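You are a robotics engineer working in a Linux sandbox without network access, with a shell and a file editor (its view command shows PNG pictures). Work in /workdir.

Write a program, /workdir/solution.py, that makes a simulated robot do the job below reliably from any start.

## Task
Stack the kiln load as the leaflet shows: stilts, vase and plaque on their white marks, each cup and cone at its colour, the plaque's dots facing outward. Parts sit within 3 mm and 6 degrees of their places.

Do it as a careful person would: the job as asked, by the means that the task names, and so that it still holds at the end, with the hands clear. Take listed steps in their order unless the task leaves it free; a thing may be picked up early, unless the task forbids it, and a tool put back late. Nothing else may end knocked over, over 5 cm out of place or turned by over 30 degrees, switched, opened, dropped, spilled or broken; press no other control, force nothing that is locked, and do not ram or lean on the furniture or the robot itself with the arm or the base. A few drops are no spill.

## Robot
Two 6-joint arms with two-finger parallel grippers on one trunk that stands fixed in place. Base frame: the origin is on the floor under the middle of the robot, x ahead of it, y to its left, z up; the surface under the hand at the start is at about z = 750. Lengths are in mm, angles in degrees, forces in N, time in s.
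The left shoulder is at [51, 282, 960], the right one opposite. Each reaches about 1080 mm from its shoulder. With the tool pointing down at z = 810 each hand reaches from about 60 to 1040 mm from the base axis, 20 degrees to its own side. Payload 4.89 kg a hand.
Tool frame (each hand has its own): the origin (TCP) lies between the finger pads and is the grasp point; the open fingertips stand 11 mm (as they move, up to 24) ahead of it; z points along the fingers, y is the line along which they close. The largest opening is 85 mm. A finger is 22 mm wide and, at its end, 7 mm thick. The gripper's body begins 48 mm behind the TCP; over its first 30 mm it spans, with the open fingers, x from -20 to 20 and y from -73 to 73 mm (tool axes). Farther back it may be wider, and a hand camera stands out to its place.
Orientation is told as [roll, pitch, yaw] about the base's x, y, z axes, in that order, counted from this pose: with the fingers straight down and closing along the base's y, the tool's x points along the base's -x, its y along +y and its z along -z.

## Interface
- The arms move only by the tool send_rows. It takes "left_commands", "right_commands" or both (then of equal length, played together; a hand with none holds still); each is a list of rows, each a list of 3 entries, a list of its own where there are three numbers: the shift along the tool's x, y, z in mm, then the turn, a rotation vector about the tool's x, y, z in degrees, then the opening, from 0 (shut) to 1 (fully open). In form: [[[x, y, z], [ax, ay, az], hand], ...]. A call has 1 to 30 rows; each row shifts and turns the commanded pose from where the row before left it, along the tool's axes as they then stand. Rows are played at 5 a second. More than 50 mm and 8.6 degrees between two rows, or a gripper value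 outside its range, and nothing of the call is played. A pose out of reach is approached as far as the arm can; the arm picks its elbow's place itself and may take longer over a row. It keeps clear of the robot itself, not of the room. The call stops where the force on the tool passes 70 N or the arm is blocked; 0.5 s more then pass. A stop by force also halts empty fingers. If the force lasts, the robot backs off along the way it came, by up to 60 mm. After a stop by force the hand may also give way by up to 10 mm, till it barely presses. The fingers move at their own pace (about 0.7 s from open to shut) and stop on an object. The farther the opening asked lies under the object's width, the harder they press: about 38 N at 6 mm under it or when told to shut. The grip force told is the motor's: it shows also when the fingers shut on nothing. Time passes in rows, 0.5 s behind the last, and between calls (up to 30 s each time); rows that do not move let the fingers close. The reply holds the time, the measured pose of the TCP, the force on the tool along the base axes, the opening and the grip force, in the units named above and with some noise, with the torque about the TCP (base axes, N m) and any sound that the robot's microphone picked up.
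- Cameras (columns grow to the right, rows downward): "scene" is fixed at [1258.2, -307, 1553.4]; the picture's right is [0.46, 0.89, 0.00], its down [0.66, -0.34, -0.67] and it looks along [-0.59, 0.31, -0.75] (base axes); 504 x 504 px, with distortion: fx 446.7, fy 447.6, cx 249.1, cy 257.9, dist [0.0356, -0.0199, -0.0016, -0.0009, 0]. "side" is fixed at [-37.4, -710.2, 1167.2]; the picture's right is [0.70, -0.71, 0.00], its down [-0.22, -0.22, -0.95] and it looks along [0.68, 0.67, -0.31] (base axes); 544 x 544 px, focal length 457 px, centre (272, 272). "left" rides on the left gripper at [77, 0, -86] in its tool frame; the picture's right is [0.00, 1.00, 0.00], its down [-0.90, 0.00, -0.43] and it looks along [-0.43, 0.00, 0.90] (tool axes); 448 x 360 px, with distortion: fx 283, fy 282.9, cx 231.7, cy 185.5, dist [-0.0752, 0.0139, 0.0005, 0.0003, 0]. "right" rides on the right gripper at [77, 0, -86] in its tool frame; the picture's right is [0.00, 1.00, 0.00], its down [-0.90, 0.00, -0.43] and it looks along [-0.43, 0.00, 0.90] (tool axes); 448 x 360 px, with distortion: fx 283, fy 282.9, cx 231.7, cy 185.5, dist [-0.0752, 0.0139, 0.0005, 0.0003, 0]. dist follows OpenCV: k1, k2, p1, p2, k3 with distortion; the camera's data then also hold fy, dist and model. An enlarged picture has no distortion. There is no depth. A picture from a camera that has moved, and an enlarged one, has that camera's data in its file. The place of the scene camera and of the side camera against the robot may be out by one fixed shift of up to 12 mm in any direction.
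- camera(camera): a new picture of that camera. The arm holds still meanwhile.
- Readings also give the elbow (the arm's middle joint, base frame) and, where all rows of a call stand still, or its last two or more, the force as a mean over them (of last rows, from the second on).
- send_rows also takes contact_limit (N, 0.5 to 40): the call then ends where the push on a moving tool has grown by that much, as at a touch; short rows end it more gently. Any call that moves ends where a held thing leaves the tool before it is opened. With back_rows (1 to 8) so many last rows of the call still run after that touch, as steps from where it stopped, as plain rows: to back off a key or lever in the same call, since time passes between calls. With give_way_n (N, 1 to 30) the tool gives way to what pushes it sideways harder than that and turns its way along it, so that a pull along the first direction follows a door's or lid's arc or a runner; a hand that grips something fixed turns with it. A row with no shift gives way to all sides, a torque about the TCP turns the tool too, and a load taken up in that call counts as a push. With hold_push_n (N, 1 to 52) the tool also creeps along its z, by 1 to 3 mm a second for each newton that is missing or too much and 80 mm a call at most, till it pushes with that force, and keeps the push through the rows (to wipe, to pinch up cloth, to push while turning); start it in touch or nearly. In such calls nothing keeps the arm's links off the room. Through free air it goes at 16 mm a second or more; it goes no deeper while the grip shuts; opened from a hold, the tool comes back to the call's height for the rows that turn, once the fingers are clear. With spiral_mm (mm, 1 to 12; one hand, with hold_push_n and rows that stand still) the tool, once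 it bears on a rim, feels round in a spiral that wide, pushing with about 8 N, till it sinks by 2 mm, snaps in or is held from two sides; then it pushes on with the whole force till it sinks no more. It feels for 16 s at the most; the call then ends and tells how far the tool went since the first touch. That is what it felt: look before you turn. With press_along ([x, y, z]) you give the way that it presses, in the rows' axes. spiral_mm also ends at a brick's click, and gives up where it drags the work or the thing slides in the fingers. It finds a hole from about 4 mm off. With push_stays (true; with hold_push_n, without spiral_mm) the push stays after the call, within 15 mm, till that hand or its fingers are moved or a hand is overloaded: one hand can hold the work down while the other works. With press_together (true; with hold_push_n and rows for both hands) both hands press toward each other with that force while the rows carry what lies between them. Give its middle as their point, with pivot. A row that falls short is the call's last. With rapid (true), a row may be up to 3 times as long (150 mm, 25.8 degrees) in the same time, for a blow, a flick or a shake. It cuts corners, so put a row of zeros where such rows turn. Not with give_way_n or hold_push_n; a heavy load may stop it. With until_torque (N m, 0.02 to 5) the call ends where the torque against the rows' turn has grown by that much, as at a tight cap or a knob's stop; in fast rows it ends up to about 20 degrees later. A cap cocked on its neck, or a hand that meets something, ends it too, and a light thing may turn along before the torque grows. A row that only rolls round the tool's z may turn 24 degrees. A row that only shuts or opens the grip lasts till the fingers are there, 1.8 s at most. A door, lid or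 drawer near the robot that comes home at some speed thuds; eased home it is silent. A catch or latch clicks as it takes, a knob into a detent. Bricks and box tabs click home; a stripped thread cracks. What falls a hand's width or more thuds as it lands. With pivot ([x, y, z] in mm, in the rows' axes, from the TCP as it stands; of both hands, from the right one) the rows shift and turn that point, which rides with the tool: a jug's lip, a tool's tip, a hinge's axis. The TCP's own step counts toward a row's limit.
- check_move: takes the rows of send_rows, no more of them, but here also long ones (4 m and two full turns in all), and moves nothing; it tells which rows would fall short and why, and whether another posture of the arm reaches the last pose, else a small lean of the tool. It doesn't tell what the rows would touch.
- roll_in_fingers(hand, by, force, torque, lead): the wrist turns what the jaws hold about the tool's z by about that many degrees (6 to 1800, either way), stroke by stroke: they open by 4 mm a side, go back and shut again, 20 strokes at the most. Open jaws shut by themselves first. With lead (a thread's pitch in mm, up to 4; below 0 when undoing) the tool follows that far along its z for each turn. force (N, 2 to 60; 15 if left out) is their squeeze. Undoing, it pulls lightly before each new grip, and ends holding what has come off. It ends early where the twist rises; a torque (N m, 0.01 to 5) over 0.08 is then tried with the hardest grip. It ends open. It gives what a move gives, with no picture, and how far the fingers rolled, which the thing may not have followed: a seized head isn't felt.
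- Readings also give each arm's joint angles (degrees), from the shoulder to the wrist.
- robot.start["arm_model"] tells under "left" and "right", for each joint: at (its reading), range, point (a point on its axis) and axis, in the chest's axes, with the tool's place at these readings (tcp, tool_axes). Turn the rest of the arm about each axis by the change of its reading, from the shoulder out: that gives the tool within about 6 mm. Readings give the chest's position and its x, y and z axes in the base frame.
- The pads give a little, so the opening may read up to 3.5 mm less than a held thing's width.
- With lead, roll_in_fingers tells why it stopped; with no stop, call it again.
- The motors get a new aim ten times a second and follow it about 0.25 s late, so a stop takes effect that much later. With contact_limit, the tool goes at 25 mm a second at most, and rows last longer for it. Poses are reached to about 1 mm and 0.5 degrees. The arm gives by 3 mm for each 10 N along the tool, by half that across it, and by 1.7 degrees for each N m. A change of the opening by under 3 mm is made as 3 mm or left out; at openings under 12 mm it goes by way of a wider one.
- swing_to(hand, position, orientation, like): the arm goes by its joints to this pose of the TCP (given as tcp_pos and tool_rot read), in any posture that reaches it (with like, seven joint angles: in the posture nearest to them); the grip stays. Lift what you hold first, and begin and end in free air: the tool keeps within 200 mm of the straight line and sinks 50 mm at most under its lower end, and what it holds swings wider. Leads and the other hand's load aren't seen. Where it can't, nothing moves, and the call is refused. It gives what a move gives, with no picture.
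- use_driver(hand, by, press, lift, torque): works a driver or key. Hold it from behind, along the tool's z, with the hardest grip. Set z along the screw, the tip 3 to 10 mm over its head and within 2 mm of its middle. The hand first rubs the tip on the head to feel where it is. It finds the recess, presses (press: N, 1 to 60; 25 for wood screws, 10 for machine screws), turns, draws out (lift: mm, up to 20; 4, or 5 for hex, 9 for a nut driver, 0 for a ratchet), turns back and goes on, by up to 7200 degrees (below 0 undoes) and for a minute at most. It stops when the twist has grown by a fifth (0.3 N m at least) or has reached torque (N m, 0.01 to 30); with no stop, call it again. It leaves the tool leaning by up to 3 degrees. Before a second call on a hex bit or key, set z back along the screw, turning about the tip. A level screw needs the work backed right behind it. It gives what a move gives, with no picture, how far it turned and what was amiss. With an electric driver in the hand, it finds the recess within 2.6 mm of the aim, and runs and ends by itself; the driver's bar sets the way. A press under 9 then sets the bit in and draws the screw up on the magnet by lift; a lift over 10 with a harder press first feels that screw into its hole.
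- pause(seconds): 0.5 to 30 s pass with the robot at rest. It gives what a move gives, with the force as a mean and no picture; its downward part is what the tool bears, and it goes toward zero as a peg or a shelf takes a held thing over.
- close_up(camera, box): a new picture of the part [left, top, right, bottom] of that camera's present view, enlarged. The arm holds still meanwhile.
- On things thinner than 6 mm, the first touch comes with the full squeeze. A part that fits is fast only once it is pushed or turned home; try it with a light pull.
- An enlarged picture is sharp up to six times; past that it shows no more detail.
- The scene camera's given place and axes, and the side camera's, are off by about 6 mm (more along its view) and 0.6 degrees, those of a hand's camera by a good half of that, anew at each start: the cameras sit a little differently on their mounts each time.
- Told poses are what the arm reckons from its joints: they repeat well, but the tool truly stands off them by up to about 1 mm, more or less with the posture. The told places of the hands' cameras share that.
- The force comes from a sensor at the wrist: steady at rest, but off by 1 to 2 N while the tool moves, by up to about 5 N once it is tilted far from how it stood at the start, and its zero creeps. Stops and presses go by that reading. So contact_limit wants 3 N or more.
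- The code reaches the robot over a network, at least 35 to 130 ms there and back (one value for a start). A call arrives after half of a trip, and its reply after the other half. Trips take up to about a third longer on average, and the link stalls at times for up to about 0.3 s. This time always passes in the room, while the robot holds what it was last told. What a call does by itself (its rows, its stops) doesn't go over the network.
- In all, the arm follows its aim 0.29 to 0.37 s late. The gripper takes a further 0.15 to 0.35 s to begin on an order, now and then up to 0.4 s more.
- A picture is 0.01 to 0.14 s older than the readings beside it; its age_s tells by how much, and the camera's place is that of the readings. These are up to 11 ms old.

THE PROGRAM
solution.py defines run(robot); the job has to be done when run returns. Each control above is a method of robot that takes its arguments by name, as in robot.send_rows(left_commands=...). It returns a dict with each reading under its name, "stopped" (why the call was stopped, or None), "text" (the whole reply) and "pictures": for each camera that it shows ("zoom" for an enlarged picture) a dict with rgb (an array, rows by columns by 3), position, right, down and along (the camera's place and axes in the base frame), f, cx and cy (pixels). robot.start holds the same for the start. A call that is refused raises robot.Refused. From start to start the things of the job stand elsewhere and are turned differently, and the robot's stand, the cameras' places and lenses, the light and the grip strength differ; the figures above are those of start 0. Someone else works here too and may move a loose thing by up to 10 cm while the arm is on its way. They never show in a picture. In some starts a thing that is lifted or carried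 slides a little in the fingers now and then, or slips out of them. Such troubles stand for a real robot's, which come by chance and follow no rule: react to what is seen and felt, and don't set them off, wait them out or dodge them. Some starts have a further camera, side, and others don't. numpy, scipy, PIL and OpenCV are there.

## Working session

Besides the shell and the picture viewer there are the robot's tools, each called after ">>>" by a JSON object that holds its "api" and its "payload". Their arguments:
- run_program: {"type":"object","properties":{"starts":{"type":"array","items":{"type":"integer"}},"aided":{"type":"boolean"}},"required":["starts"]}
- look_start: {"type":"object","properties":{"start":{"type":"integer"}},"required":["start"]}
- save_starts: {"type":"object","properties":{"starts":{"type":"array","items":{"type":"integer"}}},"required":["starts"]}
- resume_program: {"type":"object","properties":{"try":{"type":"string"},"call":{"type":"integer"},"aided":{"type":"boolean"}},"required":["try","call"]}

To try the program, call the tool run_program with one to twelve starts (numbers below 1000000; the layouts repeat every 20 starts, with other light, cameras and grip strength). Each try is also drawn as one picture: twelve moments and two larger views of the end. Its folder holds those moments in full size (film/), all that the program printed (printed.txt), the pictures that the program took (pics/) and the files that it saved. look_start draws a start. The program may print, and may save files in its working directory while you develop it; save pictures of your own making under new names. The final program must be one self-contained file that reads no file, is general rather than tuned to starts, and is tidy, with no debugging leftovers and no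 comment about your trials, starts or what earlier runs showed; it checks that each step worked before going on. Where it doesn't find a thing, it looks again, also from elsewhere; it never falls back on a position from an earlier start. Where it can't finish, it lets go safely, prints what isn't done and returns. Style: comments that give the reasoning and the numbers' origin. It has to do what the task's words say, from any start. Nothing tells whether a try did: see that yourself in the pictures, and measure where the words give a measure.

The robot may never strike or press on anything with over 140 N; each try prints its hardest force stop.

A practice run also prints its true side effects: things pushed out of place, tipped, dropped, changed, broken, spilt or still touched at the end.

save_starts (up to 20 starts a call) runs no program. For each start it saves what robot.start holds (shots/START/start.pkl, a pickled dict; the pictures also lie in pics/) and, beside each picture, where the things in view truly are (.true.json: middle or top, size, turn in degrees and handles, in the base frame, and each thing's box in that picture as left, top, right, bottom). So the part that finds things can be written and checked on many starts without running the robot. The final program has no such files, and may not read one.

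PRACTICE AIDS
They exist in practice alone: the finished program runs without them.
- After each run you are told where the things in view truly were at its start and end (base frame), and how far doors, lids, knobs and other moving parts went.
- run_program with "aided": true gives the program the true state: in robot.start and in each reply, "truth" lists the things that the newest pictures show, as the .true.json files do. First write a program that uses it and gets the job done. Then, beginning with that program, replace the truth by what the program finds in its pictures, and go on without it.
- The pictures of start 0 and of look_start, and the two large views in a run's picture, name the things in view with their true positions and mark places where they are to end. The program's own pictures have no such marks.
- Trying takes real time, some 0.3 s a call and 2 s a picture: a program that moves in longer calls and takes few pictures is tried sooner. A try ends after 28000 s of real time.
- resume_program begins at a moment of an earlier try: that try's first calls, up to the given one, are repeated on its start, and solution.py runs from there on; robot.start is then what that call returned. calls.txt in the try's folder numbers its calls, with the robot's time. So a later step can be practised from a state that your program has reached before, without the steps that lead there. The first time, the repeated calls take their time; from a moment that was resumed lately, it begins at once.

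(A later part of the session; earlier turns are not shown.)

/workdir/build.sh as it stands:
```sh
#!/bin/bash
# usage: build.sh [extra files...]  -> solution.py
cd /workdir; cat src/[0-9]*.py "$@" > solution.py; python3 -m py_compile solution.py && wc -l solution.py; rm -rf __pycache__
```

```bash
cd /workdir && sed -n 1,330p src/70_job.py
```

```text
# ---------------------------------------------------------------------------------------
# What is where
# ---------------------------------------------------------------------------------------

class Part:
    """A part of the kit: what it looks like, and its pose when last seen."""

    def __init__(self, name, shape, colour=None):
        self.name, self.shape, self.colour = name, shape, colour
        self.at = None
        self.near = []  # points at which to look first, once it is missed

    def middle(self):
        return moved(self.at, self.shape.middle)

    def miss(self):
        if self.at is not None:
            self.at, self.near = None, [self.middle()]


class Place:
    """A place in the load, told from the part in another place."""

    def __init__(self, shape, base=None, position=(0, 0), z=0.0, depth=0.0):
        self.shape, self.base, self.offset = shape, base, shift(*position, z)
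        self.depth = depth  # how far a peg, spigot or socket rim stands above the seat
        self.colour, self.part = None, None

    def goal(self):
        return self.base.part.at @ self.offset

    def error(self, at):
        """How far a pose is from this place, in mm and in degrees."""
        off = inverse(self.goal()) @ at
        spin = 0 if self.shape in ROUND else wrap(heading(off[:, 0]), HANDLING[self.shape].period)
        return np.linalg.norm(off[:2, 3]), max(abs(spin), lean(off))


class Table:
    """The parts, the places that the leaflet gives them, and all else that is in the way."""

    def __init__(self):
        kit = [("stilt", STILT, "pale")] * 2 + [("tall prop", TALL_PROP, "pale")] * 3
        kit += [("short prop", SHORT_PROP, "terracotta")] * 3
        kit += [(f"{colour} cup", CUP, colour) for colour in ("pink", "blue")]
        kit += [(f"{colour} cone", CONE, colour) for colour in ("yellow", "pink", "green")]
        kit += [("vase", VASE, "green"), ("plaque", PLAQUE, "terracotta"),
                ("shelf", SHELF), ("cover", COVER)]
        self.parts = [Part(*entry) for entry in kit]
        self.slab, self.rack = Part("slab", SLAB), Part("rack", RACK)
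        self.stands = []  # the poses of the plates' stands
        self.room = None  # where the leaflets (x) and the wall (y) begin

        # The leaflet's steps, in its order. The colours are read off the rings and the dots.
        floor = Place(SLAB)
        floor.part = self.slab
        self.stilts = [Place(STILT, floor, at, SLAB_TOP) for at in RINGS]
        self.cups = [Place(CUP, floor, at, SLAB_TOP + STILT.height) for at in RINGS]
        tall = [Place(TALL_PROP, floor, at, SLAB_TOP, SLAB.height - SLAB_TOP) for at in POSTS]
        self.shelf = Place(SHELF, floor, (0, 0), SLAB_TOP + TALL, SPIGOT)
        vase = Place(VASE, self.shelf, VASE_MARK, PLATE_TOP)
        self.plaque = Place(PLAQUE, self.shelf, PLAQUE_MARK, PLATE_TOP)
        self.cones = [Place(CONE, self.plaque, at, SOCKET_FLOOR, PLAQUE.height - SOCKET_FLOOR)
                      for at in SOCKETS]
        short = [Place(SHORT_PROP, self.shelf, at, PLATE_TOP, SPIGOT - PLATE_TOP) for at in POSTS]
        cover = Place(COVER, self.shelf, (0, 0), PLATE_TOP + SHORT, SPIGOT)
        self.places = [*self.stilts, *self.cups, *tall, self.shelf, vase, self.plaque,
                       *self.cones, *short, cover]

    def loose(self):
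        return [part for part in self.parts if all(place.part is not part for place in self.places)]

    def bodies(self, *without):
        return [(part.shape, part.at) for part in (self.slab, self.rack, *self.parts)
                if part.at is not None and part not in without] + [(STAND, at) for at in self.stands]

    def obstacles(self, without=None):
        ahead, left = self.room
        # The leaflets' tops are 270 mm above the table.
        room = Shape([box((ahead, 2000), (-2000, 2000), (0, TABLE + 275)),
                      box((-500, 2000), (left, 2000), (0, 3000))])
        return Obstacles(self.bodies(without) + [(room, np.eye(4))])

    def ground(self, spot):
        """The height of the topmost surface on which a part can rest at a spot."""
        heights = [TABLE]
        for shape, at in self.bodies():
            top = {SLAB: SLAB_TOP, SHELF: PLATE_TOP, COVER: PLATE_TOP, RACK: RACK_FLOOR}.get(shape)
            local = moved(inverse(at), (*spot, at[2, 3]))
            if top and (abs(local[:2]) < shape.points[:, :2].max(axis=0)).all():
                heights.append(at[2, 3] + top)
        return max(heights)

    def free_spots(self, part):
        """A few spots in front of the slab with much room around them, the best first."""
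        x, y = self.slab.at[:2, 3]
        spots = np.array(list(itertools.product(np.arange(x - 330, x, 20),
                                                np.arange(y - 400, y + 400, 20), [TABLE])))
        room = self.obstacles(part).beside(spots).min(axis=1)
        merit = np.minimum(room, 100) - np.linalg.norm(spots[:, :2] - (520, 0), axis=1) / 20
        merit[room < 40] = -np.inf
        best = []
        while len(best) < 4 and merit.max() > -np.inf:
            best.append(spots[merit.argmax()])
            merit[np.linalg.norm(spots - best[-1], axis=1) < 120] = -np.inf
        return [shift(*spot) for spot in best]

    def survey(self, views):
        """Views prepared for a search, without the colours of all that is known."""
        survey = Survey(views)
        for part in self.parts:
            if part.at is not None:
                survey.explain(part.colour or "pale", moved(part.at, part.shape.points))
            if part.at is not None and part.shape is SHELF:
                survey.explain("green", moved(part.at, circle(28, PLATE_TOP, *VASE_MARK)))
        for place, ring in zip(self.cups, RINGS):
            for colour in ("pale", place.colour):
                survey.explain(colour, moved(self.slab.at, circle(33, SLAB_TOP, *ring)))
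        return survey

    def spots(self, survey, colour, height):
        """Patches of a colour on the table or the shelf, as points on the surface under them."""
        floors = [TABLE] + [self.shelf.goal()[2, 3] + PLATE_TOP] * bool(self.shelf.part)
        return [np.r_[spot, self.ground(spot)] for floor in floors
                for spot in survey.spots(colour, floor + height)[:20]
                if spot[0] < self.room[0] - 5 and spot[1] < self.room[1] - 10
                and self.ground(spot) >= floor - 3]

    def find_flat_things(self, views):
        """Find the plates on their stands, and the rack in which some cones wait."""
        for part in (*(part for part in self.parts if part.shape in PLATES), self.rack):
            z = TABLE + (0 if part is self.rack else STAND.height)
            at, _ = find_flat(views, part.shape, z, [at for _, at in self.bodies()])
            part.at, _ = fit(views, part.shape, at, (4, 4, 0, 0, 0, 4))
            if part is not self.rack:
                self.stands.append(shift(z=-STAND.height) @ part.at)

    def find_upright(self, views):
        """Find the parts that stand as they should. True ones score over 0.6, others 0.5."""
        survey, sightings = self.survey(views), []
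        for shape, colour in dict.fromkeys((p.shape, p.colour) for p in self.parts if p.at is None):
            for foot in self.spots(survey, colour, 0.75 * shape.height):
                _, at = survey.guesses(colour, shape, all_around(shape, [UPRIGHT]), foot, 24)[0]
                sightings.append((*survey.confirm(colour, shape, at, self.bodies()), shape, colour))
        for at, score, shape, colour in sorted(sightings, key=lambda sighting: -sighting[1]):
            part = next((p for p in self.parts if (p.shape, p.colour) == (shape, colour)
                         and p.at is None), None)
            if part and score > 0.58 and not self.taken(moved(at, shape.middle)):
                part.at = at
                debug(f"found {part.name} {score:.2f} at {at[:3, 3].round()}")

    def taken(self, point):
        """Whether a known part has its middle about here."""
        return any(np.linalg.norm(point - part.middle()) < 12 for part in self.parts
                   if part.at is not None and part.shape not in PLATES)

    def leads(self, part, views):
        """Points at which a missing part may be, however it lies, the likeliest first."""
        if part.shape in PLATES:
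            others = [at for shape, at in self.bodies() if shape in (SLAB, *PLATES)]
            return [find_flat(views, part.shape, TABLE + z, others)[0][:3, 3] for z in (22, 0)]
        survey = self.survey(views)
        attitudes = list(all_around(part.shape, sum(RESTS[part.shape], [])))
        feet = [foot for height in (12, 0.75 * part.shape.height)
                for foot in self.spots(survey, part.colour, height)[:8]]
        guesses = [survey.guesses(part.colour, part.shape, attitudes, foot, 24)[0] for foot in feet]
        guesses.sort(key=lambda guess: -guess[0])
        debug("   leads", [(round(float(s), 2), moved(at, part.shape.middle).round()) for s, at in guesses[:4]])
        return [moved(at, part.shape.middle) for score, at in guesses if score > 0.15]


# ---------------------------------------------------------------------------------------
# The job
# ---------------------------------------------------------------------------------------

# What a hand holds: `at` is the part's pose in the tool frame.
Hold = collections.namedtuple("Hold", "arm part grasp at")


def around(shape, at, margin):
    """Points that frame a body with a margin."""
    return (moved(at, skin(shape, 12))[:, None] + box(*[(-margin, margin)] * 3)).reshape(-1, 3)


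class Job:
    def __init__(self, robot):
        self.arms = [Arm(robot, "left"), Arm(robot, "right")]
        self.table = Table()
        self.hold = None

    # ---- moving ----

    def overhead(self, arm, target):
        """The way up, and across to above a pose, that clears everything near it."""
        top = max(arm.aim[2, 3], target[2, 3])
        ends = [shift(z=top - tool[2, 3]) @ tool for tool in (arm.aim, target)]
        rise = max(0, TABLE + 150 - top)
        if self.table.room:
            carried = self.hold if self.hold and self.hold.arm is arm else None
            obstacles, rise = self.table.obstacles(self.hold and self.hold.part), 0
            for tool in arm.route(*ends, 30):
                points = hand_points(tool, max(arm.grip, arm.opening))
                if carried:  # it may slide down by about a pad's length without falling
                    points = np.vstack([points, moved(shift(z=-20) @ tool @ carried.at,
                                                      skin(carried.part.shape, 10))])
                rise = max(rise, min(obstacles.rise(points, 25) + 15, 300))
        return [arm.within_reach(shift(z=rise) @ tool) for tool in ends]

    def travel(self, arm, target):
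        arm.move(*self.overhead(arm, target), target)

    def park(self, arm):
        home = hand_pose((430, 380 * arm.sign, 1110), pitch=10)
        if not np.allclose(arm.aim, home, atol=2):
            self.travel(arm, home)

    def use(self, arm):
        """One arm works at a time; the other waits in front of its own shoulder."""
        for other in self.arms:
            if other is not arm:
                self.park(other)

    # ---- looking ----

    def sweep(self):
        """Wide views of the whole table, from above the leaflets' tops."""
        views = []
        for arm in self.arms:
            self.use(arm)
            for x, y, pitch in ((430, 380, 10), (600, 380, 10), (750, 380, 0),
                                (750, 130, 0), (600, 130, 10), (430, 130, 10)):
                self.travel(arm, hand_pose((x, y * arm.sign, 1110), pitch=pitch))
                views.append(arm.look())
            if arm.wood is None:
                arm.wood = commonest_chroma(views[-6:])
        return views

    def circle_around(self, arm, points, stations):
        """Enlarged views of some points from several (height above the lowest, yaw, pitch)."""
        self.use(arm)
        middle, obstacles, views = points.mean(axis=0), self.table.obstacles(), []
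        for height, yaw, pitch in stations:
            options = (arm.facing(middle, points[:, 2].min() + height + rise, -yaw * arm.sign * share, less)
                       for share in (1, 0.5, 0) for rise in range(0, 161, 40)
                       for less in range(pitch, -41, -5))
            tool = next((tool for tool in options if effort(arm, tool, OPEN, obstacles, 0) < 11
                         and obstacles.rise(hand_points(tool, OPEN), 25) < -15), None)
            if tool is not None:
                self.travel(arm, tool)
                views.append(arm.look(points))
        return views

    def set_up(self):
        """Find the slab and the room's limits, calibrate both cameras, then find the parts."""
        table, views = self.table, self.sweep()
        slab, _ = find_flat(views, SLAB, TABLE)
        table.room = room_limits(views, slab)
        table.slab.at = slab
        seen = []
        for arm in reversed(self.arms):
            close = self.circle_around(arm, around(SLAB, slab, 8), (
                (280, 0, 10), (170, 80, 5), (220, 40, -15), (170, 0, 0), (200, -40, 20), (170, -80, 5)))
            at, scatter = calibrate(arm, close, slab, [])
            debug(f"{arm.side} camera calibrated; its views agree within {scatter:.1f} mm")
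            seen.append(at)
        # The arms' reckonings differ by up to 2 mm; both are shifted to agree on the slab.
        slab = seen[0] @ twist(untwist(inverse(seen[0]) @ seen[1]) / 2)
        slab[2, 3] = TABLE
        for arm, at in zip(reversed(self.arms), seen):
            arm.offset = shift(*(slab - at)[:3, 3])
            arm.aim = arm.offset @ arm.aim
        table.slab.at = slab
        marks = [moved(slab, circle(29.5, SLAB_TOP, *at)) for at in RINGS]
        for place, colour in zip(table.cups, read_colours(close[0], marks, ("pink", "blue"))):
            place.colour = colour
        table.find_flat_things(views)
        table.find_upright(views)
        self.search(views)

    def study(self, part, point):
        """Look at a point from three sides; say if the part is there, and note how it lies."""
        shape, table = part.shape, self.table
        reach = shape.radius + 25
        arm = self.arms[int(point[1] < 0)]
        views = self.circle_around(arm, point + box((-reach, reach), (-reach, reach), (-10, 10)),
                                   ((130, 0, 0), (130, 70, 0), (130, -70, 0)))
        if not views:
            return False
        tilts = [np.eye(4)] + [turn(axis, angle) for axis in "xy" for angle in (-18, 18)]
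        if shape in PLATES:
            tilts = [np.eye(4)] + [turn(axis, angle) for axis in "xy" for angle in (-7, 7)]
            flat = [find_flat(views, shape, z, [table.slab.at])[0] for z in (point[2], TABLE + 11)]
            guesses = [at @ tilt for at in flat for tilt in tilts]
            play = (6, 6, 11, 4, 4, 3)
        else:
            floor = max(table.ground(point[:2]) - 32, TABLE)
            found = table.survey(views).guesses(
                part.colour, shape, all_around(shape, sum(RESTS[shape], []), tilts),
                (*point[:2], floor), 18, range(0, 37, 6))
            guesses, play = [at for _, at in found[:30]], (3, 3, 4, 9, 9, 9)
        at, _ = fit(views, shape, guesses, play, table.bodies())
        at, quality = fit(views, shape, at, (1.5, 1.5, 1.5, 3, 3, 3), table.bodies())
        debug(f"NOTE studied {part.name} q={quality:.2f} middle {moved(at, shape.middle)} lean {lean(at):.0f}")
        if quality < 0.45 or table.taken(moved(at, shape.middle)):
            return False
        if shape in (*ROUND, STILT):  # its turn about its own axis doesn't show: put x level
            at = at @ turn("z", heading(at[2, :2]) - 90)
        part.at = at
        return True

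    def search(self, views):
        """Follow the leads in wide views to each part that is missing."""
        for part in self.table.parts:
            if part.at is None:
                tried = []
                for point in self.table.leads(part, views)[:4] + part.near:
                    if all(np.linalg.norm(point - other) > 20 for other in tried):
                        tried.append(point)
                        if self.study(part, point):
                            break

    def read_dots(self):
        plaque = self.table.plaque.part.at
        arm = self.arms[1]
        self.use(arm)
        self.travel(arm, arm.facing(plaque[:3, 3], plaque[2, 3] + 90, heading(plaque[:3, 1]), -20))
        view = arm.look(around(PLAQUE, plaque, 10))
        dots = [moved(plaque @ shift(x, -15, 7) @ turn("x", 90), circle(2.5, 0)) for x, _ in SOCKETS]
        for place, colour in zip(self.table.cones, read_colours(view, dots, ("yellow", "pink", "green"))):
```

```bash
cd /workdir && sed -n 331,600p src/70_job.py; cat tmp/x_dev.py; cat tmp/sum.py; cat tmp/x_cone.py
```

```text
            place.colour = colour
        debug("dots", [place.colour for place in self.table.cones])

    def measure(self, arm, part):
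        """Look closely at a resting part and note where it is."""
        view = arm.look(around(part.shape, part.at, 14))
        others, middle = self.table.bodies(part), shift(*moved(part.at, part.shape.middle))
        # Wide views don't tell how a cone is turned, or the plaque's front from its back.
        upright = lean(part.at) < 5
        turns = {CONE: (0, 15, -15, 30, -30, 45, -45, 60), PLAQUE: (0, 180)}.get(part.shape, [0])
        guesses = [middle @ turn("z", yaw) @ inverse(middle) @ part.at
                   for yaw in (turns if upright else [0])]
        swivel = 0 if part.shape in (*ROUND, STILT) and abs(part.at[2, 2]) > 0.99 else 4 if part.shape in PLATES else 8
        at, quality = fit([view], part.shape, guesses, (6, 6, 0, 0, 0, swivel), others)
        if part.shape is STILT and upright:
            spin = wrap(heading(spikes_turn(view, at)[:, 0]), 120)
            at, quality = fit([view], STILT, at @ turn("z", spin), (1, 1, 0, 0, 0, 3), others)
        debug(f"   measured {part.name} q={quality:.2f} moved {untwist(inverse(part.at) @ at).round(1)}")
        if quality < 0.45:
            part.miss()
            raise Trouble(f"the {part.name} is not where it was")
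        part.at = at

    def look_in_hand(self):
        """Measure how the held part lies in the fingers: it may have slid or swung."""
        arm, part, grasp, held = self.hold
        if arm.opening < grasp.width - 6:
            raise Trouble(f"the {part.name} has left the fingers")
        pads, at = arm.tool @ shift(z=12), arm.tool @ held
        view = arm.look(np.vstack([around(part.shape, at, 10), around(part.shape, shift(z=-20) @ at, 5)]))
        guesses = [shift(z=-slide) @ pads @ turn("y", swing) @ inverse(pads) @ at
                   for slide in range(0, 31, 6) for swing in (0, -8, 8, -16, 16)]
        at, quality = fit([view], part.shape, guesses,
                          (3, 1, 3.5, 0.5, 4.5, 0 if part.shape in ROUND else 2), frame=pads)
        debug(f"   in hand q={quality:.2f} open {arm.opening} change",
              untwist(inverse(pads) @ at @ inverse(held) @ shift(z=12)).round(1))
        if quality < 0.45:
            raise Trouble(f"the {part.name} lies askew in the fingers")
        self.hold = Hold(arm, part, grasp, inverse(view.tool) @ at)

    def sight(self, place):
        """Where a place is, as the carrying hand's camera shows its base from here."""
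        arm, part, _, held = self.hold
        base = place.base.part
        if part.shape not in PLATES:  # a plate hides all that is under it
            view = arm.look(around(base.shape, base.at, 8))
            others = self.table.bodies(part, base) + [(part.shape, view.tool @ held)]
            at, quality = fit([view], base.shape, base.at, (3, 3, 0, 0, 0, 2), others)
            debug(f"   base q={quality:.2f} moved {untwist(inverse(base.at) @ at).round(1)}")
            if quality < 0.45:
                raise Trouble(f"the {base.name} is not where it was")
            return at @ place.offset
        return place.goal()

    def inspect(self):
        """Check all placed parts that lie open to view; what has shifted counts as loose."""
        table = self.table
        floor = table.shelf.part or table.slab
        places = [place for place in table.places if place.part and place.part.at[2, 3] >= floor.at[2, 3]]
        for stilt, cup in zip(table.stilts, table.cups):
            if cup in places:
                places.remove(stilt)
        if not places:
            return
        views = self.circle_around(self.arms[1], moved(floor.at, box((-108, 108), (-78, 78), (0, 100))),
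                                   ((200, 0, -10), (200, 70, 0), (200, -70, 0)))
        for place in places:
            part = place.part
            at, quality = fit(views, part.shape, part.at, (4, 4, 0, 0, 0, 0 if part.shape in ROUND else 5),
                              table.bodies(part))
            off, spin = place.error(at)
            debug(f"   inspected {part.name} q={quality:.2f} off {off:.1f} spin {spin:.1f}")
            part.at = at
            if quality < 0.4:
                part.miss()
                place.part = None
            elif part.shape not in PLATES and (off > 2.2 or spin > 4.5):
                place.part = None

    # ---- handling ----

    def plan(self, part, goals):
        """The easiest (arm, grasp, goal) that takes a part to one of some poses, or None."""
        obstacles = self.table.obstacles(part)
        ways = [(grasp.penalty + (180 - lean(part.at @ grasp.tool)) / 8, grasp)
                for grasp in grasps(part.shape)]
        ways.sort(key=lambda way: way[0])
        least, best, known = np.inf, None, {}
        for (floor, grasp), arm in itertools.product(ways, self.arms):
            if floor > least:
                break
            tool = part.at @ grasp.tool
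            cost = grasp.penalty + effort(arm, tool, grasp.opening, obstacles, 110)
            if cost > least or cost == np.inf:
                continue
            cost += np.linalg.norm(untwist(inverse(arm.aim) @ tool)[3:]) / 120
            for goal in goals:
                key = arm, grasp.width, *(goal @ grasp.tool * (50, 50, 50, 1)).round().ravel()
                if key not in known:
                    known[key] = effort(arm, goal @ grasp.tool, grasp.width + 9, obstacles, 60)
                if cost + known[key] < least:
                    least, best = cost + known[key], (arm, grasp, goal)
        if best:
            debug(f"   plan {best[0].side} cost {least:.1f} lean {180 - lean(part.at @ best[1].tool):.0f}"
                  f" to {180 - lean(best[2] @ best[1].tool):.0f} open {best[1].opening}")
        return best

    def pick(self, part, goals):
        """Take a part in hand; return the goal chosen for it, or None if none can be reached."""
        lift = HANDLING[part.shape].lift

        def above(share):  # half up and half back along the fingers keeps the part in view
            return shift(z=share * lift / 2) @ part.at @ grasp.tool @ shift(z=-share * lift / 2)

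        for _ in range(4):
            plan = self.plan(part, goals)
            if not plan:
                return None
            arm, grasp, goal = plan
            self.use(arm)
            arm.grip = grasp.opening
            self.travel(arm, above(1))
            self.measure(arm, part)
            off = untwist(inverse(arm.aim) @ above(1))
            if np.linalg.norm(off[:3]) < 4 and np.linalg.norm(off[3:]) < 5:
                break
        else:
            raise Trouble(f"the {part.name} is found in a new place at each look")
        arm.move(above(0.75))
        if arm.feel(above(0), 5, 5):
            part.miss()
            raise Trouble(f"the fingers met something on the way down to the {part.name}")
        arm.set_grip(0)
        if abs(arm.opening - grasp.width) > 4:
            found = arm.opening
            arm.set_grip(grasp.opening)
            part.miss()
            raise Trouble(f"the fingers closed to {found:.0f} mm at the {part.name}")
        # The fingers have centred the part between them.
        held = inverse(arm.tool) @ part.at
        self.hold = Hold(arm, part, grasp, shift(y=(inverse(grasp.tool) - held)[1, 3]) @ held)
        debug(f"   gripped opening {arm.opening} force {arm.force}")
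        return goal

    def lower(self, goal, place=None):
        """Carry the held part to a pose and set it down there, by sight and by touch."""
        arm, part = self.hold[:2]
        depth = place.depth if place else 0
        spin = inverse(place.goal()) @ goal if place else None
        arm.move(*self.overhead(arm, shift(z=depth + 18) @ goal @ inverse(self.hold.at)))
        self.look_in_hand()
        # A miss leaves the part on a rim; later tries go 1.2 mm to each side of the sighting.
        for nudge in [np.zeros(3)] * 2 + list(circle(1.2, 0, corners=4)):
            arm.feel(shift(z=depth + 18) @ goal @ inverse(self.hold.at), 5, 5)
            self.look_in_hand()
            if place:
                goal = self.sight(place) @ spin
            tool = shift(*nudge) @ goal @ inverse(self.hold.at)
            touched = arm.feel(shift(z=depth + 5) @ tool, 3, 5) or arm.feel(shift(z=-4) @ tool, 1.5, 5)
            self.look_in_hand()
            off = inverse(goal) @ arm.tool @ self.hold.at
            debug(f"   down touched {touched} off {untwist(off).round(1)} force {arm.force}")
            if touched and abs(off[2, 3]) < 2.5 and np.hypot(*off[:2, 3]) < 2 and lean(off) < 3:
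                self.release(goal)
                return
            arm.move(shift(z=max(5, depth + 18 - off[2, 3])) @ arm.aim)
        raise Trouble(f"the {part.name} does not go down onto its seat")

    def release(self, at):
        arm, part, grasp, _ = self.hold
        arm.set_grip(grasp.opening if part.shape in PLATES else grasp.width + 9)
        self.hold, part.at = None, at
        lift = shift(z=HANDLING[part.shape].lift / 2)
        arm.move(lift @ arm.aim @ inverse(lift))
        if turns_to_right(part.shape, at) == 0:
            self.measure(arm, part)
        else:  # on its side it may roll or settle
            part.miss()
            if not self.study(part, part.near[0]):
                raise Trouble(f"the {part.name} did not stay where it was put")

    def set_aside(self, part):
        """Put a part on a free spot, a quarter turn nearer to upright if the hand has room."""
        turns, spots = turns_to_right(part.shape, part.at), self.table.free_spots(part)
        for rests in RESTS[part.shape][max(turns - 1, 0):turns + 1]:
            # A part that lies is left with its top toward the robot, whence the hand comes next.
            attitudes = [turn("z", yaw) @ rest for rest in rests for yaw in range(0, 360, 30)]
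            goal = self.pick(part, [spot @ resting(part.shape, attitude) for spot in spots
                                    for attitude in attitudes if attitude[0, 2] < 0.1])
            if goal is not None:
                return self.lower(goal)
        raise Trouble(f"no hand has room to take the {part.name}")

    def fill(self, place):
        """Bring a fitting part to a place."""
        if place.shape is CONE and place.colour is None:
            self.read_dots()
        parts = [part for part in self.table.loose() if part.shape is place.shape
                 and place.colour in (None, part.colour) and part.at is not None]
        if not parts:
            raise Trouble("the next part was not found")
        part = min(parts, key=lambda part: np.linalg.norm(part.middle() - place.goal()[:3, 3]))
        debug(part.name)
        goals = [place.goal() @ turn("z", yaw) for yaw in range(0, 360, HANDLING[part.shape].period)]
        for _ in range(5):
            goal = None if turns_to_right(part.shape, part.at) else self.pick(part, goals)
            if goal is not None:
                break
            self.set_aside(part)
        else:
            raise Trouble(f"no hand has room to take the {part.name} to its place")
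        self.lower(goal, place)
        off, spin = place.error(part.at)
        debug(f"   rests off {off:.1f} spin {spin:.1f}")
        if part.shape in PLATES or off < 2 and spin < 4:
            place.part = part

    def recover(self):
        if self.hold:
            arm, part, grasp, held = self.hold
            if arm.opening > grasp.width - 6:
                debug("STILL HELD")
                raise SystemError
            part.at, self.hold = arm.tool @ held, None
            part.miss()
            part.near[0][2] = self.table.ground(part.near[0][:2]) + 10
        for arm in self.arms:
            arm.aim = arm.tool
            if arm.grip == 0:
                arm.grip = 40
        views = self.sweep()
        survey = Survey(views)
        for part in self.table.loose():
            if part.at is not None:
                others = self.table.bodies(part)
                if part.colour:
                    at, score = survey.confirm(part.colour, part.shape, part.at, others)
                else:
                    at, score = fit(views, part.shape, part.at, (4, 4, 0, 0, 0, 3), others)
                debug(f"      confirm {part.name} {score:.2f}")
                if score < 0.5 or np.linalg.norm((at - part.at)[:3, 3]) > 5:
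                    part.miss()
        self.inspect()
        self.search(views)

    def run(self):
        self.set_up()
        troubles = 0
        while troubles < 5:
            place = next((place for place in self.table.places if not place.part), None)
            if not place:
                break
            try:
                if place.shape in PLATES:
                    self.inspect()
                    if not all(p.part for p in self.table.places[:self.table.places.index(place)]):
                        troubles += 0.5
                        continue
                self.fill(place)
                troubles += 0 if place.part else 0.5
            except Trouble as trouble:
                print("TROUBLE", trouble)
                troubles += 1
                self.recover()
        for arm in self.arms:
            self.park(arm)


def run(robot):
    Job(robot).run()

# ---- dev logging ----
import pickle, time, sys, traceback, builtins
LOG=[]; SEEN={}; STATE=dict(truth=[],clock=0,n=0)
_out=open('log.txt','w')
def print(*a):
    builtins.print(f"[{STATE['n']} {STATE['clock']:.0f}]",*a,file=_out,flush=True)
debug=print
class Spy:
    def __init__(s,r): s._r=r; s.start=r.start; s.Refused=r.Refused; STATE['truth']=r.start.get('truth',[])
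    def __getattr__(s,n):
        f=getattr(s._r,n)
        def g(**k):
            rep=f(**k); STATE['n']+=1; STATE['clock']=rep.get('clock',STATE['clock'])
            if 'truth' in rep:
                STATE['truth']=rep['truth']
                for t in rep['truth']:
                    old=SEEN.setdefault(t['name'],[]); c=np.array(t['centre'])
                    if not any(np.linalg.norm(c-o['centre'])<2.5 and abs(t.get('tilt',0)-o.get('tilt',0))<2 for o in old):
                        if STATE['n']>30: print('      TRUE',t['name'],t['centre'],'yaw',t.get('yaw'),'tilt',t.get('tilt'))
                        old.append(t)
            if rep.get('stopped') and 'contact_limit' not in k or 'sound' in rep['text'].lower() or 'spiral_mm' in k:
                print('      REPLY',n,rep.get('stopped'),{a:b for a,b in rep.items() if not a.startswith(('left_','right_','chest','pict','truth','text','clock','stopped'))},rep['text'][:200].replace('\n',' | '))
            elif rep.get('stopped') and 'as much as was asked' not in rep['stopped']: print('      stop:',rep['stopped'])
            return rep
        return g
_look=Arm.look
def look(self,points=None):
    v=_look(self,points)
    LOG.append(dict(tag=sys._getframe(1).f_code.co_name,n=STATE['n'],side=self.side,rgb=np.uint8(v.rgb),f=v.f,c=v.centre,told=v.told,tool=v.tool,opening=self.opening,mount=self.mount,wood=self.wood,truth=STATE['truth'],fits=[]))
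    v.log=LOG[-1]
    return v
Arm.look=look
_fit=fit
NAMES={v:k for k,v in list(globals().items()) if isinstance(v,Shape)}
def fit(views,shape,guess,play,others=(),frame=None,**k):
    r=_fit(views,shape,guess,play,others,frame,**k)
    if len(views)==1 and sys._getframe(1).f_code.co_name not in('calibrate',):
        views[0].log['fits'].append(dict(shape=NAMES.get(shape),guess=np.reshape(guess,(-1,4,4))[0],play=play,frame=frame,at=r[0],q=r[1],others=[(NAMES.get(s),a) for s,a in others]))
    return r
KEYS=[('stilt','stilt'),('tall','tall'),('short','short'),('cup','cup'),('cone','witness'),('vase','vase'),('plaque','plaque'),('shelf','shelf'),('cover','cover')]
def run(robot):
    np.set_printoptions(precision=1,suppress=True,linewidth=200)
    job=Job(Spy(robot)); t0=time.process_time()
    try: job.run()
    except Exception:
        print(traceback.format_exc()); builtins.print('CRASH',traceback.format_exc()[-300:])
    finally:
        for e in LOG:
            a=job.arms[e['side']=='right']; e['mount']=a.mount; e['offset']=a.offset; e['told_mount']=a.told_mount; e['wood']=a.wood
        pickle.dump(LOG,open('log.pkl','wb')); pickle.dump(STATE['truth'],open('end.pkl','wb'))
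        print('cpu',time.process_time()-t0)
        builtins.print('placed',17-len(job.table.loose()))
# usage: sum.py runno : summary of logs + true end errors
import sys,glob,pickle,re,numpy as np
def check(T):
    tall=[t for t in T if t['name'].startswith('tall')]
    best=None
    for sx in (650,700,750,800):
        for sy in (0,100):
            G={'tall':[(0,52,820.5),(-80,-50,820.5),(80,-50,820.5)],'short':[(0,52,907),(-80,-50,907),(80,-50,907)],'stilt':[(-43,0,779),(43,0,779)],'pink cup':[(-43,0,811)],'blue cup':[(43,0,811)],'shelf':[(0,0,859.5)],'cover':[(0,0,938.5)],'vase':[(-68,32,890)],'plaque':[(0,-46,872)],'yellow':[(-30,-48,897)],'pink wit':[(0,-48,897)]}
            out=[]
            for t in T:
                k=[k for k in G if k in t['name']][0]; c=np.array(t['centre'])
                if 'wit' in t['name']:
                    a=np.radians(t['yaw']+90); c=c-2.33*np.array([np.cos(a),np.sin(a),0])
                e=min(np.linalg.norm(c-(sx+y,sy-x,z)) for x,y,z in G[k])
                per={'stilt':120,'yellow':120,'pink wit':120,'shelf':360,'cover':360,'plaque':360}.get(k)
                a=abs((t['yaw']+90+per/2)%per-per/2) if per else 0
                out.append((e,max(a,t['tilt']),k))
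            s=sum(min(o[0],30) for o in out)
            if best is None or s<best[0]: best=s,out
    out=best[1]; w=max(out); v=max(out,key=lambda o:o[1])
    bad=[f"{k}:{e:.0f}mm/{a:.0f}" for e,a,k in out if e>3 or a>6]
    return f"worst {w[2]} {w[0]:.1f}mm, {v[2]} {v[1]:.0f}deg "+('OK' if not bad else f'BAD({len(bad)}) '+' '.join(bad[:5]))
for d in sorted(glob.glob(f'/workdir/runs/{sys.argv[1]}_start*'),key=lambda d:int(d.split('start')[-1])):
    L=open(d+'/log.txt').read().splitlines()
    try: T=pickle.load(open(d+'/end.pkl','rb'))
    except Exception: T=[]
    print('==',d.split('/')[-1],L[-1],check(T) if T else '')
    name=''
    for i,l in enumerate(L):
        m=re.match(r'\[\d+ \d+\] (stilt|\w+ cup|\w+ prop|shelf|vase|plaque|\w+ cone|cover)$',l)
        if m: name=m.group(1)
        show=any(k in l for k in ('TROUBLE','REPLY','stop:','Error','STILL','NOTE'))
        v=re.search(r'\[([-\d\. e]+)\]',l.split(']',1)[-1]) if ('in hand' in l or 'down t' in l) else None
        if v:
            v=np.abs(np.array(v.group(1).split(),float))
            if 'in hand' in l and (v[:3].max()>2.6 or v[3:].max()>3.5): show=True
            if 'down t' in l and (v[2]>2 or v[:2].max()>1.5 or v[3:5].max()>3): show=True
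        q=re.search(r'q=([\d\.]+)',l)
        if q and float(q.group(1))<0.55: show=True
        o=re.search(r'(rests|inspected.*) off ([\d\.]+) spin ([\d\.]+)',l)
        if o and (float(o.group(2))>1.7 or float(o.group(3))>3.5): show=True
        if show: print('  ',name,'|',re.sub(' +',' ',l)[:int(sys.argv[2]) if len(sys.argv)>2 else 150])
def tru(name):
    return [(t['centre'],t['yaw'],t['tilt']) for t in STATE['truth'] if name in t['name']]
def jobrun(self):
    self.set_up()
    part=[p for p in self.table.parts if p.name=='yellow cone'][0]
    spot=self.table.free_spots(part)[0]; print('spot',spot[:3,3])
    goal=self.pick(part,[spot@shift(z=12)@turn('z',180)@turn('y',40)@turn('z',k) for k in range(0,360,30)])
    arm=self.hold.arm
    self.travel(arm,goal@inverse(self.hold.at)); arm.set_grip(40); self.hold=None; part.at=None
    arm.move(shift(z=80)@arm.aim)
    for alpha,zc in ((45,20),(0,18),(35,20),(45,34),(0,36)):
        c=np.array(tru('yellow')[0][0])
        ok=self.study(part,c); print('TRY',alpha,zc,ok,tru('yellow'))
        if not ok or lean(part.at)<45: break
        arm=self.arms[int(c[1]<0)]
        up=int(np.argmax([ (part.at@turn('z',k))[2,1] for k in (0,120,240)]))*120
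        at=part.at@turn('z',up)   # local y up
        corner=11*np.sin(np.radians(alpha))
        best=None
        for yaw,p in ((90,90-alpha),(270,alpha-90),(90,alpha-90),(270,90-alpha)):
            t=at@pinch((0,-4.68+corner+2.5,zc),yaw,p,0,16)
            e=effort(arm,t,30,self.table.obstacles(part),60)
            print('  opt',yaw,p,e)
            if e<np.inf and (best is None or e<best[0]): best=e,t
        if not best: continue
        t=best[1]; arm.grip=28
        self.travel(arm,shift(z=25)@t); arm.look(around(CONE,at,15))
        tch=arm.feel(shift(z=-6)@t,1.0,4); print('  touch',tch,(arm.tool-t)[2,3],arm.force)
        arm.set_grip(0); print('  closed',arm.opening,arm.force,tru('yellow')); arm.look(around(CONE,at,15))
        try:
            arm.move(shift(z=15)@arm.aim,step=4); print('  lifted',arm.opening,tru('yellow')); arm.look(around(CONE,shift(z=15)@at,15))
            for k in range(3):
                arm.play([arm.aim]*10); print('  wait',arm.opening,tru('yellow'))
            arm.look(around(CONE,shift(z=15)@at,15))
            arm.move(shift(z=-12)@arm.aim,step=4)
        except Trouble as e: print('  LOST',e)
        arm.set_grip(30); arm.move(shift(z=60)@arm.aim); part.at=None
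    st=self.table.stands[0]
Job.run=jobrun
```

```bash
cd /workdir && ./build.sh tmp/x_dev.py
```

```text
1580 solution.py
```

>>> {"api": "run_program", "payload": {"starts": [0,2], "aided": true}}

```text
start 0: the program ran to its end; ended at 475 s after 278 calls; force stops 0; side effects: kn cone yellow is still touched; picture: runs/014_start0/film.png
truly, at the start (base frame, mm): tall kiln prop middle [533.0, 204.0, 801.0], turned -91.0 degrees; tall kiln prop middle [499.0, -78.0, 801.0], turned -7.0 degrees; tall kiln prop middle [574.0, 331.0, 801.0], turned 33.0 degrees; short kiln prop middle [841.0, 11.0, 793.0], turned 65.0 degrees; short kiln prop middle [518.0, -183.0, 793.0], turned -19.0 degrees; short kiln prop middle [480.0, -22.0, 793.0], turned 107.0 degrees; kiln stilt middle [543.0, 67.0, 759.0], turned 21.0 degrees; unfired pink cup middle [592.0, 403.0, 773.0], turned 108.0 degrees; kiln stilt middle [645.0, 233.0, 759.0], turned 106.0 degrees; unfired blue cup middle [759.0, 401.0, 773.0], turned -38.0 degrees; kiln shelf middle [810.0, 231.0, 776.0], turned -96.0 degrees; kiln cover middle [828.0, -263.0, 776.0], turned -87.0 degrees; unfired green vase middle [486.0, -255.0, 776.0], turned -177.0 degrees; cone plaque middle [652.0, -164.0, 758.0], turned -121.0 degrees; yellow witness cone middle [542.0, -332.0, 777.0], turned -129.0 degrees; pink witness cone middle [685.0, -273.0, 781.0], turned -88.0 degrees
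truly, at the end (base frame, mm): tall kiln prop middle [650.0, 80.0, 820.0], turned -106.0 degrees; tall kiln prop middle [752.0, 0.0, 820.0], turned 23.0 degrees; tall kiln prop middle [651.0, -80.0, 820.0], turned 33.0 degrees; short kiln prop middle [841.0, 11.0, 793.0], turned 65.0 degrees; short kiln prop middle [518.0, -183.0, 793.0], turned -19.0 degrees; short kiln prop middle [480.0, -22.0, 793.0], turned 107.0 degrees; kiln stilt middle [700.0, 42.0, 779.0], turned 30.0 degrees; unfired pink cup middle [700.0, 43.0, 811.0], turned 63.0 degrees; kiln stilt middle [700.0, -44.0, 779.0], turned 150.0 degrees; unfired blue cup middle [701.0, -43.0, 811.0], turned -68.0 degrees; kiln shelf middle [700.0, 0.0, 859.0], turned -90.0 degrees; kiln cover middle [828.0, -263.0, 776.0], turned -87.0 degrees; unfired green vase middle [732.0, 68.0, 890.0], turned -162.0 degrees; cone plaque middle [653.0, 1.0, 872.0], turned -87.0 degrees; yellow witness cone middle [651.0, 30.0, 928.0], turned -87.0 degrees; pink witness cone middle [685.0, -273.0, 781.0], turned -88.0 degrees
CRASH , another exception occurred:

Traceback (most recent call last):
  File "solution.py", line 1572, in run
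    try: job.run()
         ~~~~~~~^^
  File "solution.py", line 1521, in run
    self.recover()
    ~~~~~~~~~~~~^^
  File "solution.py", line 1480, in recover
    raise SystemError
SystemError

placed 10

start 2: the program ran to its end; ended at 502 s after 284 calls; force stops 0; side effects: kn cone yellow is still touched; picture: runs/014_start2/film.png
truly, at the start (base frame, mm): tall kiln prop middle [569.0, 116.0, 801.0], turned 17.0 degrees; tall kiln prop middle [515.0, -98.0, 801.0], turned -136.0 degrees; tall kiln prop middle [569.0, 171.0, 801.0], turned -147.0 degrees; short kiln prop middle [593.0, -370.0, 793.0], turned 161.0 degrees; short kiln prop middle [536.0, -252.0, 793.0], turned 126.0 degrees; short kiln prop middle [863.0, -406.0, 793.0], turned 68.0 degrees; kiln stilt middle [661.0, 198.0, 759.0], turned -53.0 degrees; unfired pink cup middle [465.0, 290.0, 773.0], turned 157.0 degrees; kiln stilt middle [631.0, 327.0, 759.0], turned -76.0 degrees; unfired blue cup middle [639.0, 411.0, 773.0], turned -180.0 degrees; kiln shelf middle [829.0, 275.0, 776.0], turned -95.0 degrees; kiln cover middle [816.0, -236.0, 776.0], turned -89.0 degrees; unfired green vase middle [497.0, -334.0, 776.0], turned -64.0 degrees; cone plaque middle [650.0, -173.0, 758.0], turned -90.0 degrees; yellow witness cone middle [736.0, -413.0, 777.0], turned -133.0 degrees; pink witness cone middle [584.0, -315.0, 777.0], turned -118.0 degrees
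truly, at the end (base frame, mm): tall kiln prop middle [752.0, 1.0, 820.0], turned 77.0 degrees; tall kiln prop middle [651.0, -79.0, 820.0], turned -135.0 degrees; tall kiln prop middle [650.0, 80.0, 820.0], turned -162.0 degrees; short kiln prop middle [593.0, -370.0, 793.0], turned 161.0 degrees; short kiln prop middle [536.0, -252.0, 793.0], turned 126.0 degrees; short kiln prop middle [863.0, -406.0, 793.0], turned 68.0 degrees; kiln stilt middle [700.0, 44.0, 779.0], turned -90.0 degrees; unfired pink cup middle [700.0, 43.0, 811.0], turned 141.0 degrees; kiln stilt middle [700.0, -42.0, 779.0], turned -90.0 degrees; unfired blue cup middle [701.0, -43.0, 811.0], turned 150.0 degrees; kiln shelf middle [701.0, 0.0, 859.0], turned -90.0 degrees; kiln cover middle [816.0, -236.0, 776.0], turned -89.0 degrees; unfired green vase middle [732.0, 68.0, 890.0], turned -34.0 degrees; cone plaque middle [649.0, 0.0, 872.0], turned -85.0 degrees; yellow witness cone middle [647.0, 29.0, 928.0], turned -86.0 degrees; pink witness cone middle [584.0, -315.0, 777.0], turned -118.0 degrees
CRASH , another exception occurred:

Traceback (most recent call last):
  File "solution.py", line 1572, in run
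    try: job.run()
         ~~~~~~~^^
  File "solution.py", line 1521, in run
    self.recover()
    ~~~~~~~~~~~~^^
  File "solution.py", line 1480, in recover
    raise SystemError
SystemError

placed 10
```

```bash
cd /workdir && python3 tmp/sum.py 014; grep -n "" runs/014_start0/log.txt | sed -n '/shelf$/,$p' | cut -c1-190 | head -70
```

```text
== 014_start0 [278 475] cpu 41.935536005 worst cover 334.6mm, cover 3deg BAD(6) short:145mm/0 short:203mm/0 short:213mm/0 cover:335mm/3 yellow:31mm/3
   plaque | [224 400] down touched True off [-1.7 -0.4 -0. -0. 0.1 0.2] force [ 0.5 -0.7 1.3]
   yellow cone | [242 430] in hand q=0.84 open 14.0 change [-5.4 0.3 2.7 -0. -3.1 -0.5]
   yellow cone | [242 430] down touched True off [ 6.8 0.1 -3.1 -0. -2.9 0.3] force [-0.1 -1. 0.5]
   yellow cone | [245 434] in hand q=0.96 open 14.0 change [ 3.7 0.5 -2.9 0. 3.1 0.4]
   yellow cone | [249 439] in hand q=0.88 open 14.0 change [-5.8 0.1 2.7 -0. -3.6 -1.1]
   yellow cone | [249 439] down touched True off [ 7. 1. -3.1 0.2 -3.6 1.2] force [-0.4 -0.2 1.1]
   yellow cone | [252 442] in hand q=0.95 open 14.0 change [ 4. 0.5 -2.9 -0. 3.7 1. ]
   yellow cone | [256 447] down touched True off [ 1.9 -0.6 6.2 -0.1 0.4 0.6] force [-0.5 -0.9 0.6]
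   yellow cone | [263 455] in hand q=0.89 open 14.0 change [-5.9 0.3 3. -0.1 -3.4 -0.7]
   yellow cone | [263 455] down touched True off [ 8.1 1.2 -3.2 0.4 -3.7 0.5] force [-0.4 -0.9 1.2]
   yellow cone | [266 458] in hand q=0.96 open 14.0 change [ 4.3 0.6 -2.9 0.1 3.6 0.9]
   yellow cone | [270 464] in hand q=0.89 open 14.0 change [-5.3 0. 2.3 -0.2 -3.4 -1.2]
   yellow cone | [270 464] down touched True off [ 5.7 1.3 -2.7 -0.1 -3.2 1.1] force [ 0.2 -0.5 0.6]
   yellow cone | [273 467] in hand q=0.96 open 14.0 change [ 3.6 0.7 -2.7 -0. 3.4 1. ]
   yellow cone | [277 473] in hand q=0.90 open 14.0 change [-5.7 0.3 2.7 0.2 -3.5 -0.7]
   yellow cone | [277 473] down touched True off [ 6.1 -0.7 -3.1 -0.2 -3.6 0.7] force [ 0. -0.4 0.9]
   yellow cone | [278 475] TROUBLE the yellow cone does not go down onto its seat
   yellow cone | [278 475] STILL HELD
   yellow cone |  raise SystemError
   yellow cone | SystemError
== 014_start2 [284 502] cpu 42.428211272 worst short 405.8mm, pink wit 28deg BAD(7) short:317mm/0 short:236mm/0 short:406mm/0 cover:309mm/1 plaque:5mm/5
   tall prop | [161 298] in hand q=0.71 open 27.6 change [-3. 0.3 2.4 0.4 1.3 0. ]
   tall prop | [165 303] in hand q=0.72 open 27.6 change [ 3. 0.5 -3. -0.3 -1.3 0. ]
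   yellow cone | [248 454] in hand q=0.90 open 14.0 change [-3.1 0.4 1.8 0.3 -2.5 -0.8]
   yellow cone | [248 454] down touched True off [-2. -3.8 -2.9 -1.8 1.4 0.7] force [ 0.4 -0.1 0.9]
   yellow cone | [255 463] in hand q=0.94 open 14.0 change [-3. 0. 1.5 0.5 -3.2 1. ]
   yellow cone | [255 463] down touched False off [-3. -3.8 -3.3 -2.9 2.4 -0.8] force [-0.1 0.5 4.2]
   yellow cone | [258 466] in hand q=0.95 open 14.0 change [ 4.2 0.8 -3. -0.4 2.7 0.4]
   yellow cone | [262 472] in hand q=0.94 open 14.0 change [-3.1 0.1 1.7 0.3 -2.4 -0.4]
   yellow cone | [262 472] down touched True off [-3.4 -4.6 -2.7 -1.9 1.6 0.5] force [0.1 0.6 1.4]
   yellow cone | [265 476] in hand q=0.96 open 14.0 change [ 3.1 0.7 -2.2 -0.4 2.3 0.6]
   yellow cone | [269 481] down touched True off [ 1.4 -0.4 5.9 0.2 -0.4 0.6] force [ 0.2 0.1 -0.9]
   yellow cone | [276 490] in hand q=0.94 open 14.0 change [-3.4 0. 1.9 0.3 -2.8 -0.9]
   yellow cone | [276 490] down touched True off [-2.4 -4.5 -3. -2.3 2.1 0.5] force [0.1 0.5 0.6]
   yellow cone | [279 494] in hand q=0.96 open 14.0 change [ 3.1 1.1 -1.9 -0.6 2.8 0.7]
   yellow cone | [283 500] in hand q=0.94 open 14.0 change [-3.6 -0. 2. 0.5 -3.2 -0.6]
   yellow cone | [283 500] down touched True off [-2.7 -3.1 -3.5 -2.1 1.9 0.6] force [-0.1 0.1 1. ]
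   yellow cone | [284 502] TROUBLE the yellow cone does not go down onto its seat
   yellow cone | [284 502] STILL HELD
   yellow cone |  raise SystemError
   yellow cone | SystemError
132:[176 318] shelf
133:[176 318]    plan left cost 0.4 lean 0 to 0 open 43
134:[179 328]    measured shelf q=0.96 moved [-1.2  1.   0.   0.   0.  -0.1]
135:[182 333]    gripped opening 22.9 force [-0.6 -0.5  0.7]
136:[183 337]       TRUE kiln shelf [701.0, 0.0, 911.0] yaw -90.0 tilt 0
137:[184 337]    in hand q=0.94 open 22.9 change [-0.4 -0.  -0.4  0.1  0.2  0.1]
138:[185 339]       TRUE kiln shelf [700.0, 1.0, 893.0] yaw -90.0 tilt 0
139:[186 339]    in hand q=0.94 open 22.9 change [-0.2  0.3  0.2 -0.   0.  -0.1]
140:[187 342]       TRUE kiln shelf [701.0, 1.0, 880.0] yaw -90.0 tilt 0
141:[188 346]       TRUE kiln shelf [700.0, 0.0, 860.0] yaw -90.0 tilt 0
142:[189 346]    in hand q=0.91 open 22.9 change [ 0.2  0.3 -0.1 -0.   0.1 -0. ]
143:[189 346]    down touched True off [-0.6  0.1  0.4 -0.1 -0.   0.3] force [-1.2 -0.3 -2.6]
144:[192 349]    measured shelf q=0.93 moved [-0.3  0.   0.   0.   0.   0.2]
145:[192 349]    rests off 0.3 spin 0.2
146:[192 349] vase
147:[192 349]    plan right cost 0.3 lean 0 to 0 open 56
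148:[195 358]    measured vase q=0.82 moved [ 0.2 -0.5  0.   0.   0.   0. ]
149:[198 365]    gripped opening 40.8 force [-0.3 -0.1  3. ]
150:[199 369]       TRUE unfired green vase [731.0, 69.0, 933.0] yaw -162.0 tilt 0
151:[200 369]    in hand q=0.65 open 40.8 change [-0.6  0.6  0.2  0.1  0.3  0. ]
152:[201 371]       TRUE unfired green vase [732.0, 69.0, 909.0] yaw -162.0 tilt 0
153:[202 371]    in hand q=0.65 open 40.8 change [-0.9  0.3  0.  -0.1 -0.  -0. ]
154:[203 371]    base q=0.95 moved [0.5 0.2 0.  0.  0.  0.2]
155:[204 374]       TRUE unfired green vase [732.0, 68.0, 896.0] yaw -162.0 tilt 0
156:[205 376]       TRUE unfired green vase [732.0, 68.0, 890.0] yaw -162.0 tilt 0
157:[206 376]    in hand q=0.65 open 40.8 change [-0.6  0.3 -0.2 -0.   0.1 -0. ]
158:[206 376]    down touched True off [ 0.3 -0.1 -0.3 -0.3 -0.  -0.1] force [ 0.4 -0.9  1.3]
159:[209 379]    measured vase q=0.75 moved [-0.   0.1  0.   0.   0.   0. ]
160:[209 379]    rests off 0.3 spin 0.0
161:[209 379] plaque
162:[209 379]    plan right cost 4.6 lean 10 to 10 open 44
163:[211 383]    measured plaque q=0.89 moved [  0.4  -0.8   0.    0.    0.  180. ]
164:[211 383]    plan right cost 3.8 lean 10 to 10 open 44
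165:[213 384]    measured plaque q=0.89 moved [0.1 0.1 0.  0.  0.  0. ]
166:[216 390]    gripped opening 29.9 force [-0.1 -0.5  0.2]
167:[217 393]       TRUE cone plaque [653.0, 1.0, 915.0] yaw -90.0 tilt 0
168:[218 393]    in hand q=0.84 open 29.9 change [-0.7  0.7  0.4 -0.1  0.3  0.2]
169:[219 396]       TRUE cone plaque [653.0, 1.0, 890.0] yaw -90.0 tilt 0
170:[220 396]    in hand q=0.85 open 29.9 change [-1.5  0.3  0.2  0.  -0.  -0.1]
171:[221 396]    base q=0.81 moved [1.  0.3 0.  0.  0.  0.6]
172:[222 398]       TRUE cone plaque [654.0, 0.0, 877.0] yaw -89.0 tilt 0
173:[223 400]       TRUE cone plaque [654.0, 0.0, 872.0] yaw -89.0 tilt 0
174:[224 400]    in hand q=0.82 open 29.9 change [-2.   0.3  0.1 -0.3 -0.  -0. ]
175:[224 400]    down touched True off [-1.7 -0.4 -0.  -0.   0.1  0.2] force [ 0.5 -0.7  1.3]
176:[227 404]    measured plaque q=0.83 moved [-1.2 -0.4  0.   0.   0.   0.3]
177:[227 404]    rests off 0.3 spin 0.9
178:[229 408] dots ['yellow', 'pink', 'green']
179:[229 408] yellow cone
180:[229 408]    plan right cost 0.3 lean 0 to 0 open 30
181:[231 412]    measured yellow cone q=0.96 moved [ 0.7  0.2  0.   0.   0.  -1.1]
182:[234 419]    gripped opening 14.0 force [0.2 0.  0. ]
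183:[235 423]       TRUE yellow witness cone [653.0, 32.0, 941.0] yaw -89.0 tilt 0
184:[236 423]    in hand q=0.93 open 14.0 change [-1.6  0.9  0.4  0.1  0.  -0. ]
185:[237 425]       TRUE yellow witness cone [654.0, 30.0, 926.0] yaw -89.0 tilt 0
186:[238 425]    in hand q=0.89 open 14.0 change [-0.5  0.3 -0.3  0.1 -0.   0.2]
187:[239 425]    base q=0.81 moved [-0.2 -0.2  0.   0.   0.  -0.1]
188:[240 427]       TRUE yellow witness cone [653.0, 30.0, 913.0] yaw -89.0 tilt 0
189:[241 430]       TRUE yellow witness cone [653.0, 30.0, 897.0] yaw -89.0 tilt 0
190:[242 430]    in hand q=0.84 open 14.0 change [-5.4  0.3  2.7 -0.  -3.1 -0.5]
191:[242 430]    down touched True off [ 6.8  0.1 -3.1 -0.  -2.9  0.3] force [-0.1 -1.   0.5]
192:[244 434]       TRUE yellow witness cone [649.0, 29.0, 929.0] yaw -89.0 tilt 3
193:[245 434]    in hand q=0.96 open 14.0 change [ 3.7  0.5 -2.9  0.   3.1  0.4]
194:[246 434]    base q=0.81 moved [-0.2 -0.1  0.   0.   0.  -0.1]
195:[249 439]    in hand q=0.88 open 14.0 change [-5.8  0.1  2.7 -0.  -3.6 -1.1]
196:[249 439]    down touched True off [ 7.   1.  -3.1  0.2 -3.6  1.2] force [-0.4 -0.2  1.1]
197:[252 442]    in hand q=0.95 open 14.0 change [ 4.   0.5 -2.9 -0.   3.7  1. ]
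198:[253 442]    base q=0.81 moved [-0.4 -0.2  0.   0.   0.   0.1]
199:[255 447]       TRUE yellow witness cone [655.0, 31.0, 904.0] yaw -88.0 tilt 0
200:[256 447]    in hand q=0.93 open 14.0 change [-0.8  0.3  0.2 -0.2  0.3 -0.4]
201:[256 447]    down touched True off [ 1.9 -0.6  6.2 -0.1  0.4  0.6] force [-0.5 -0.9  0.6]
```

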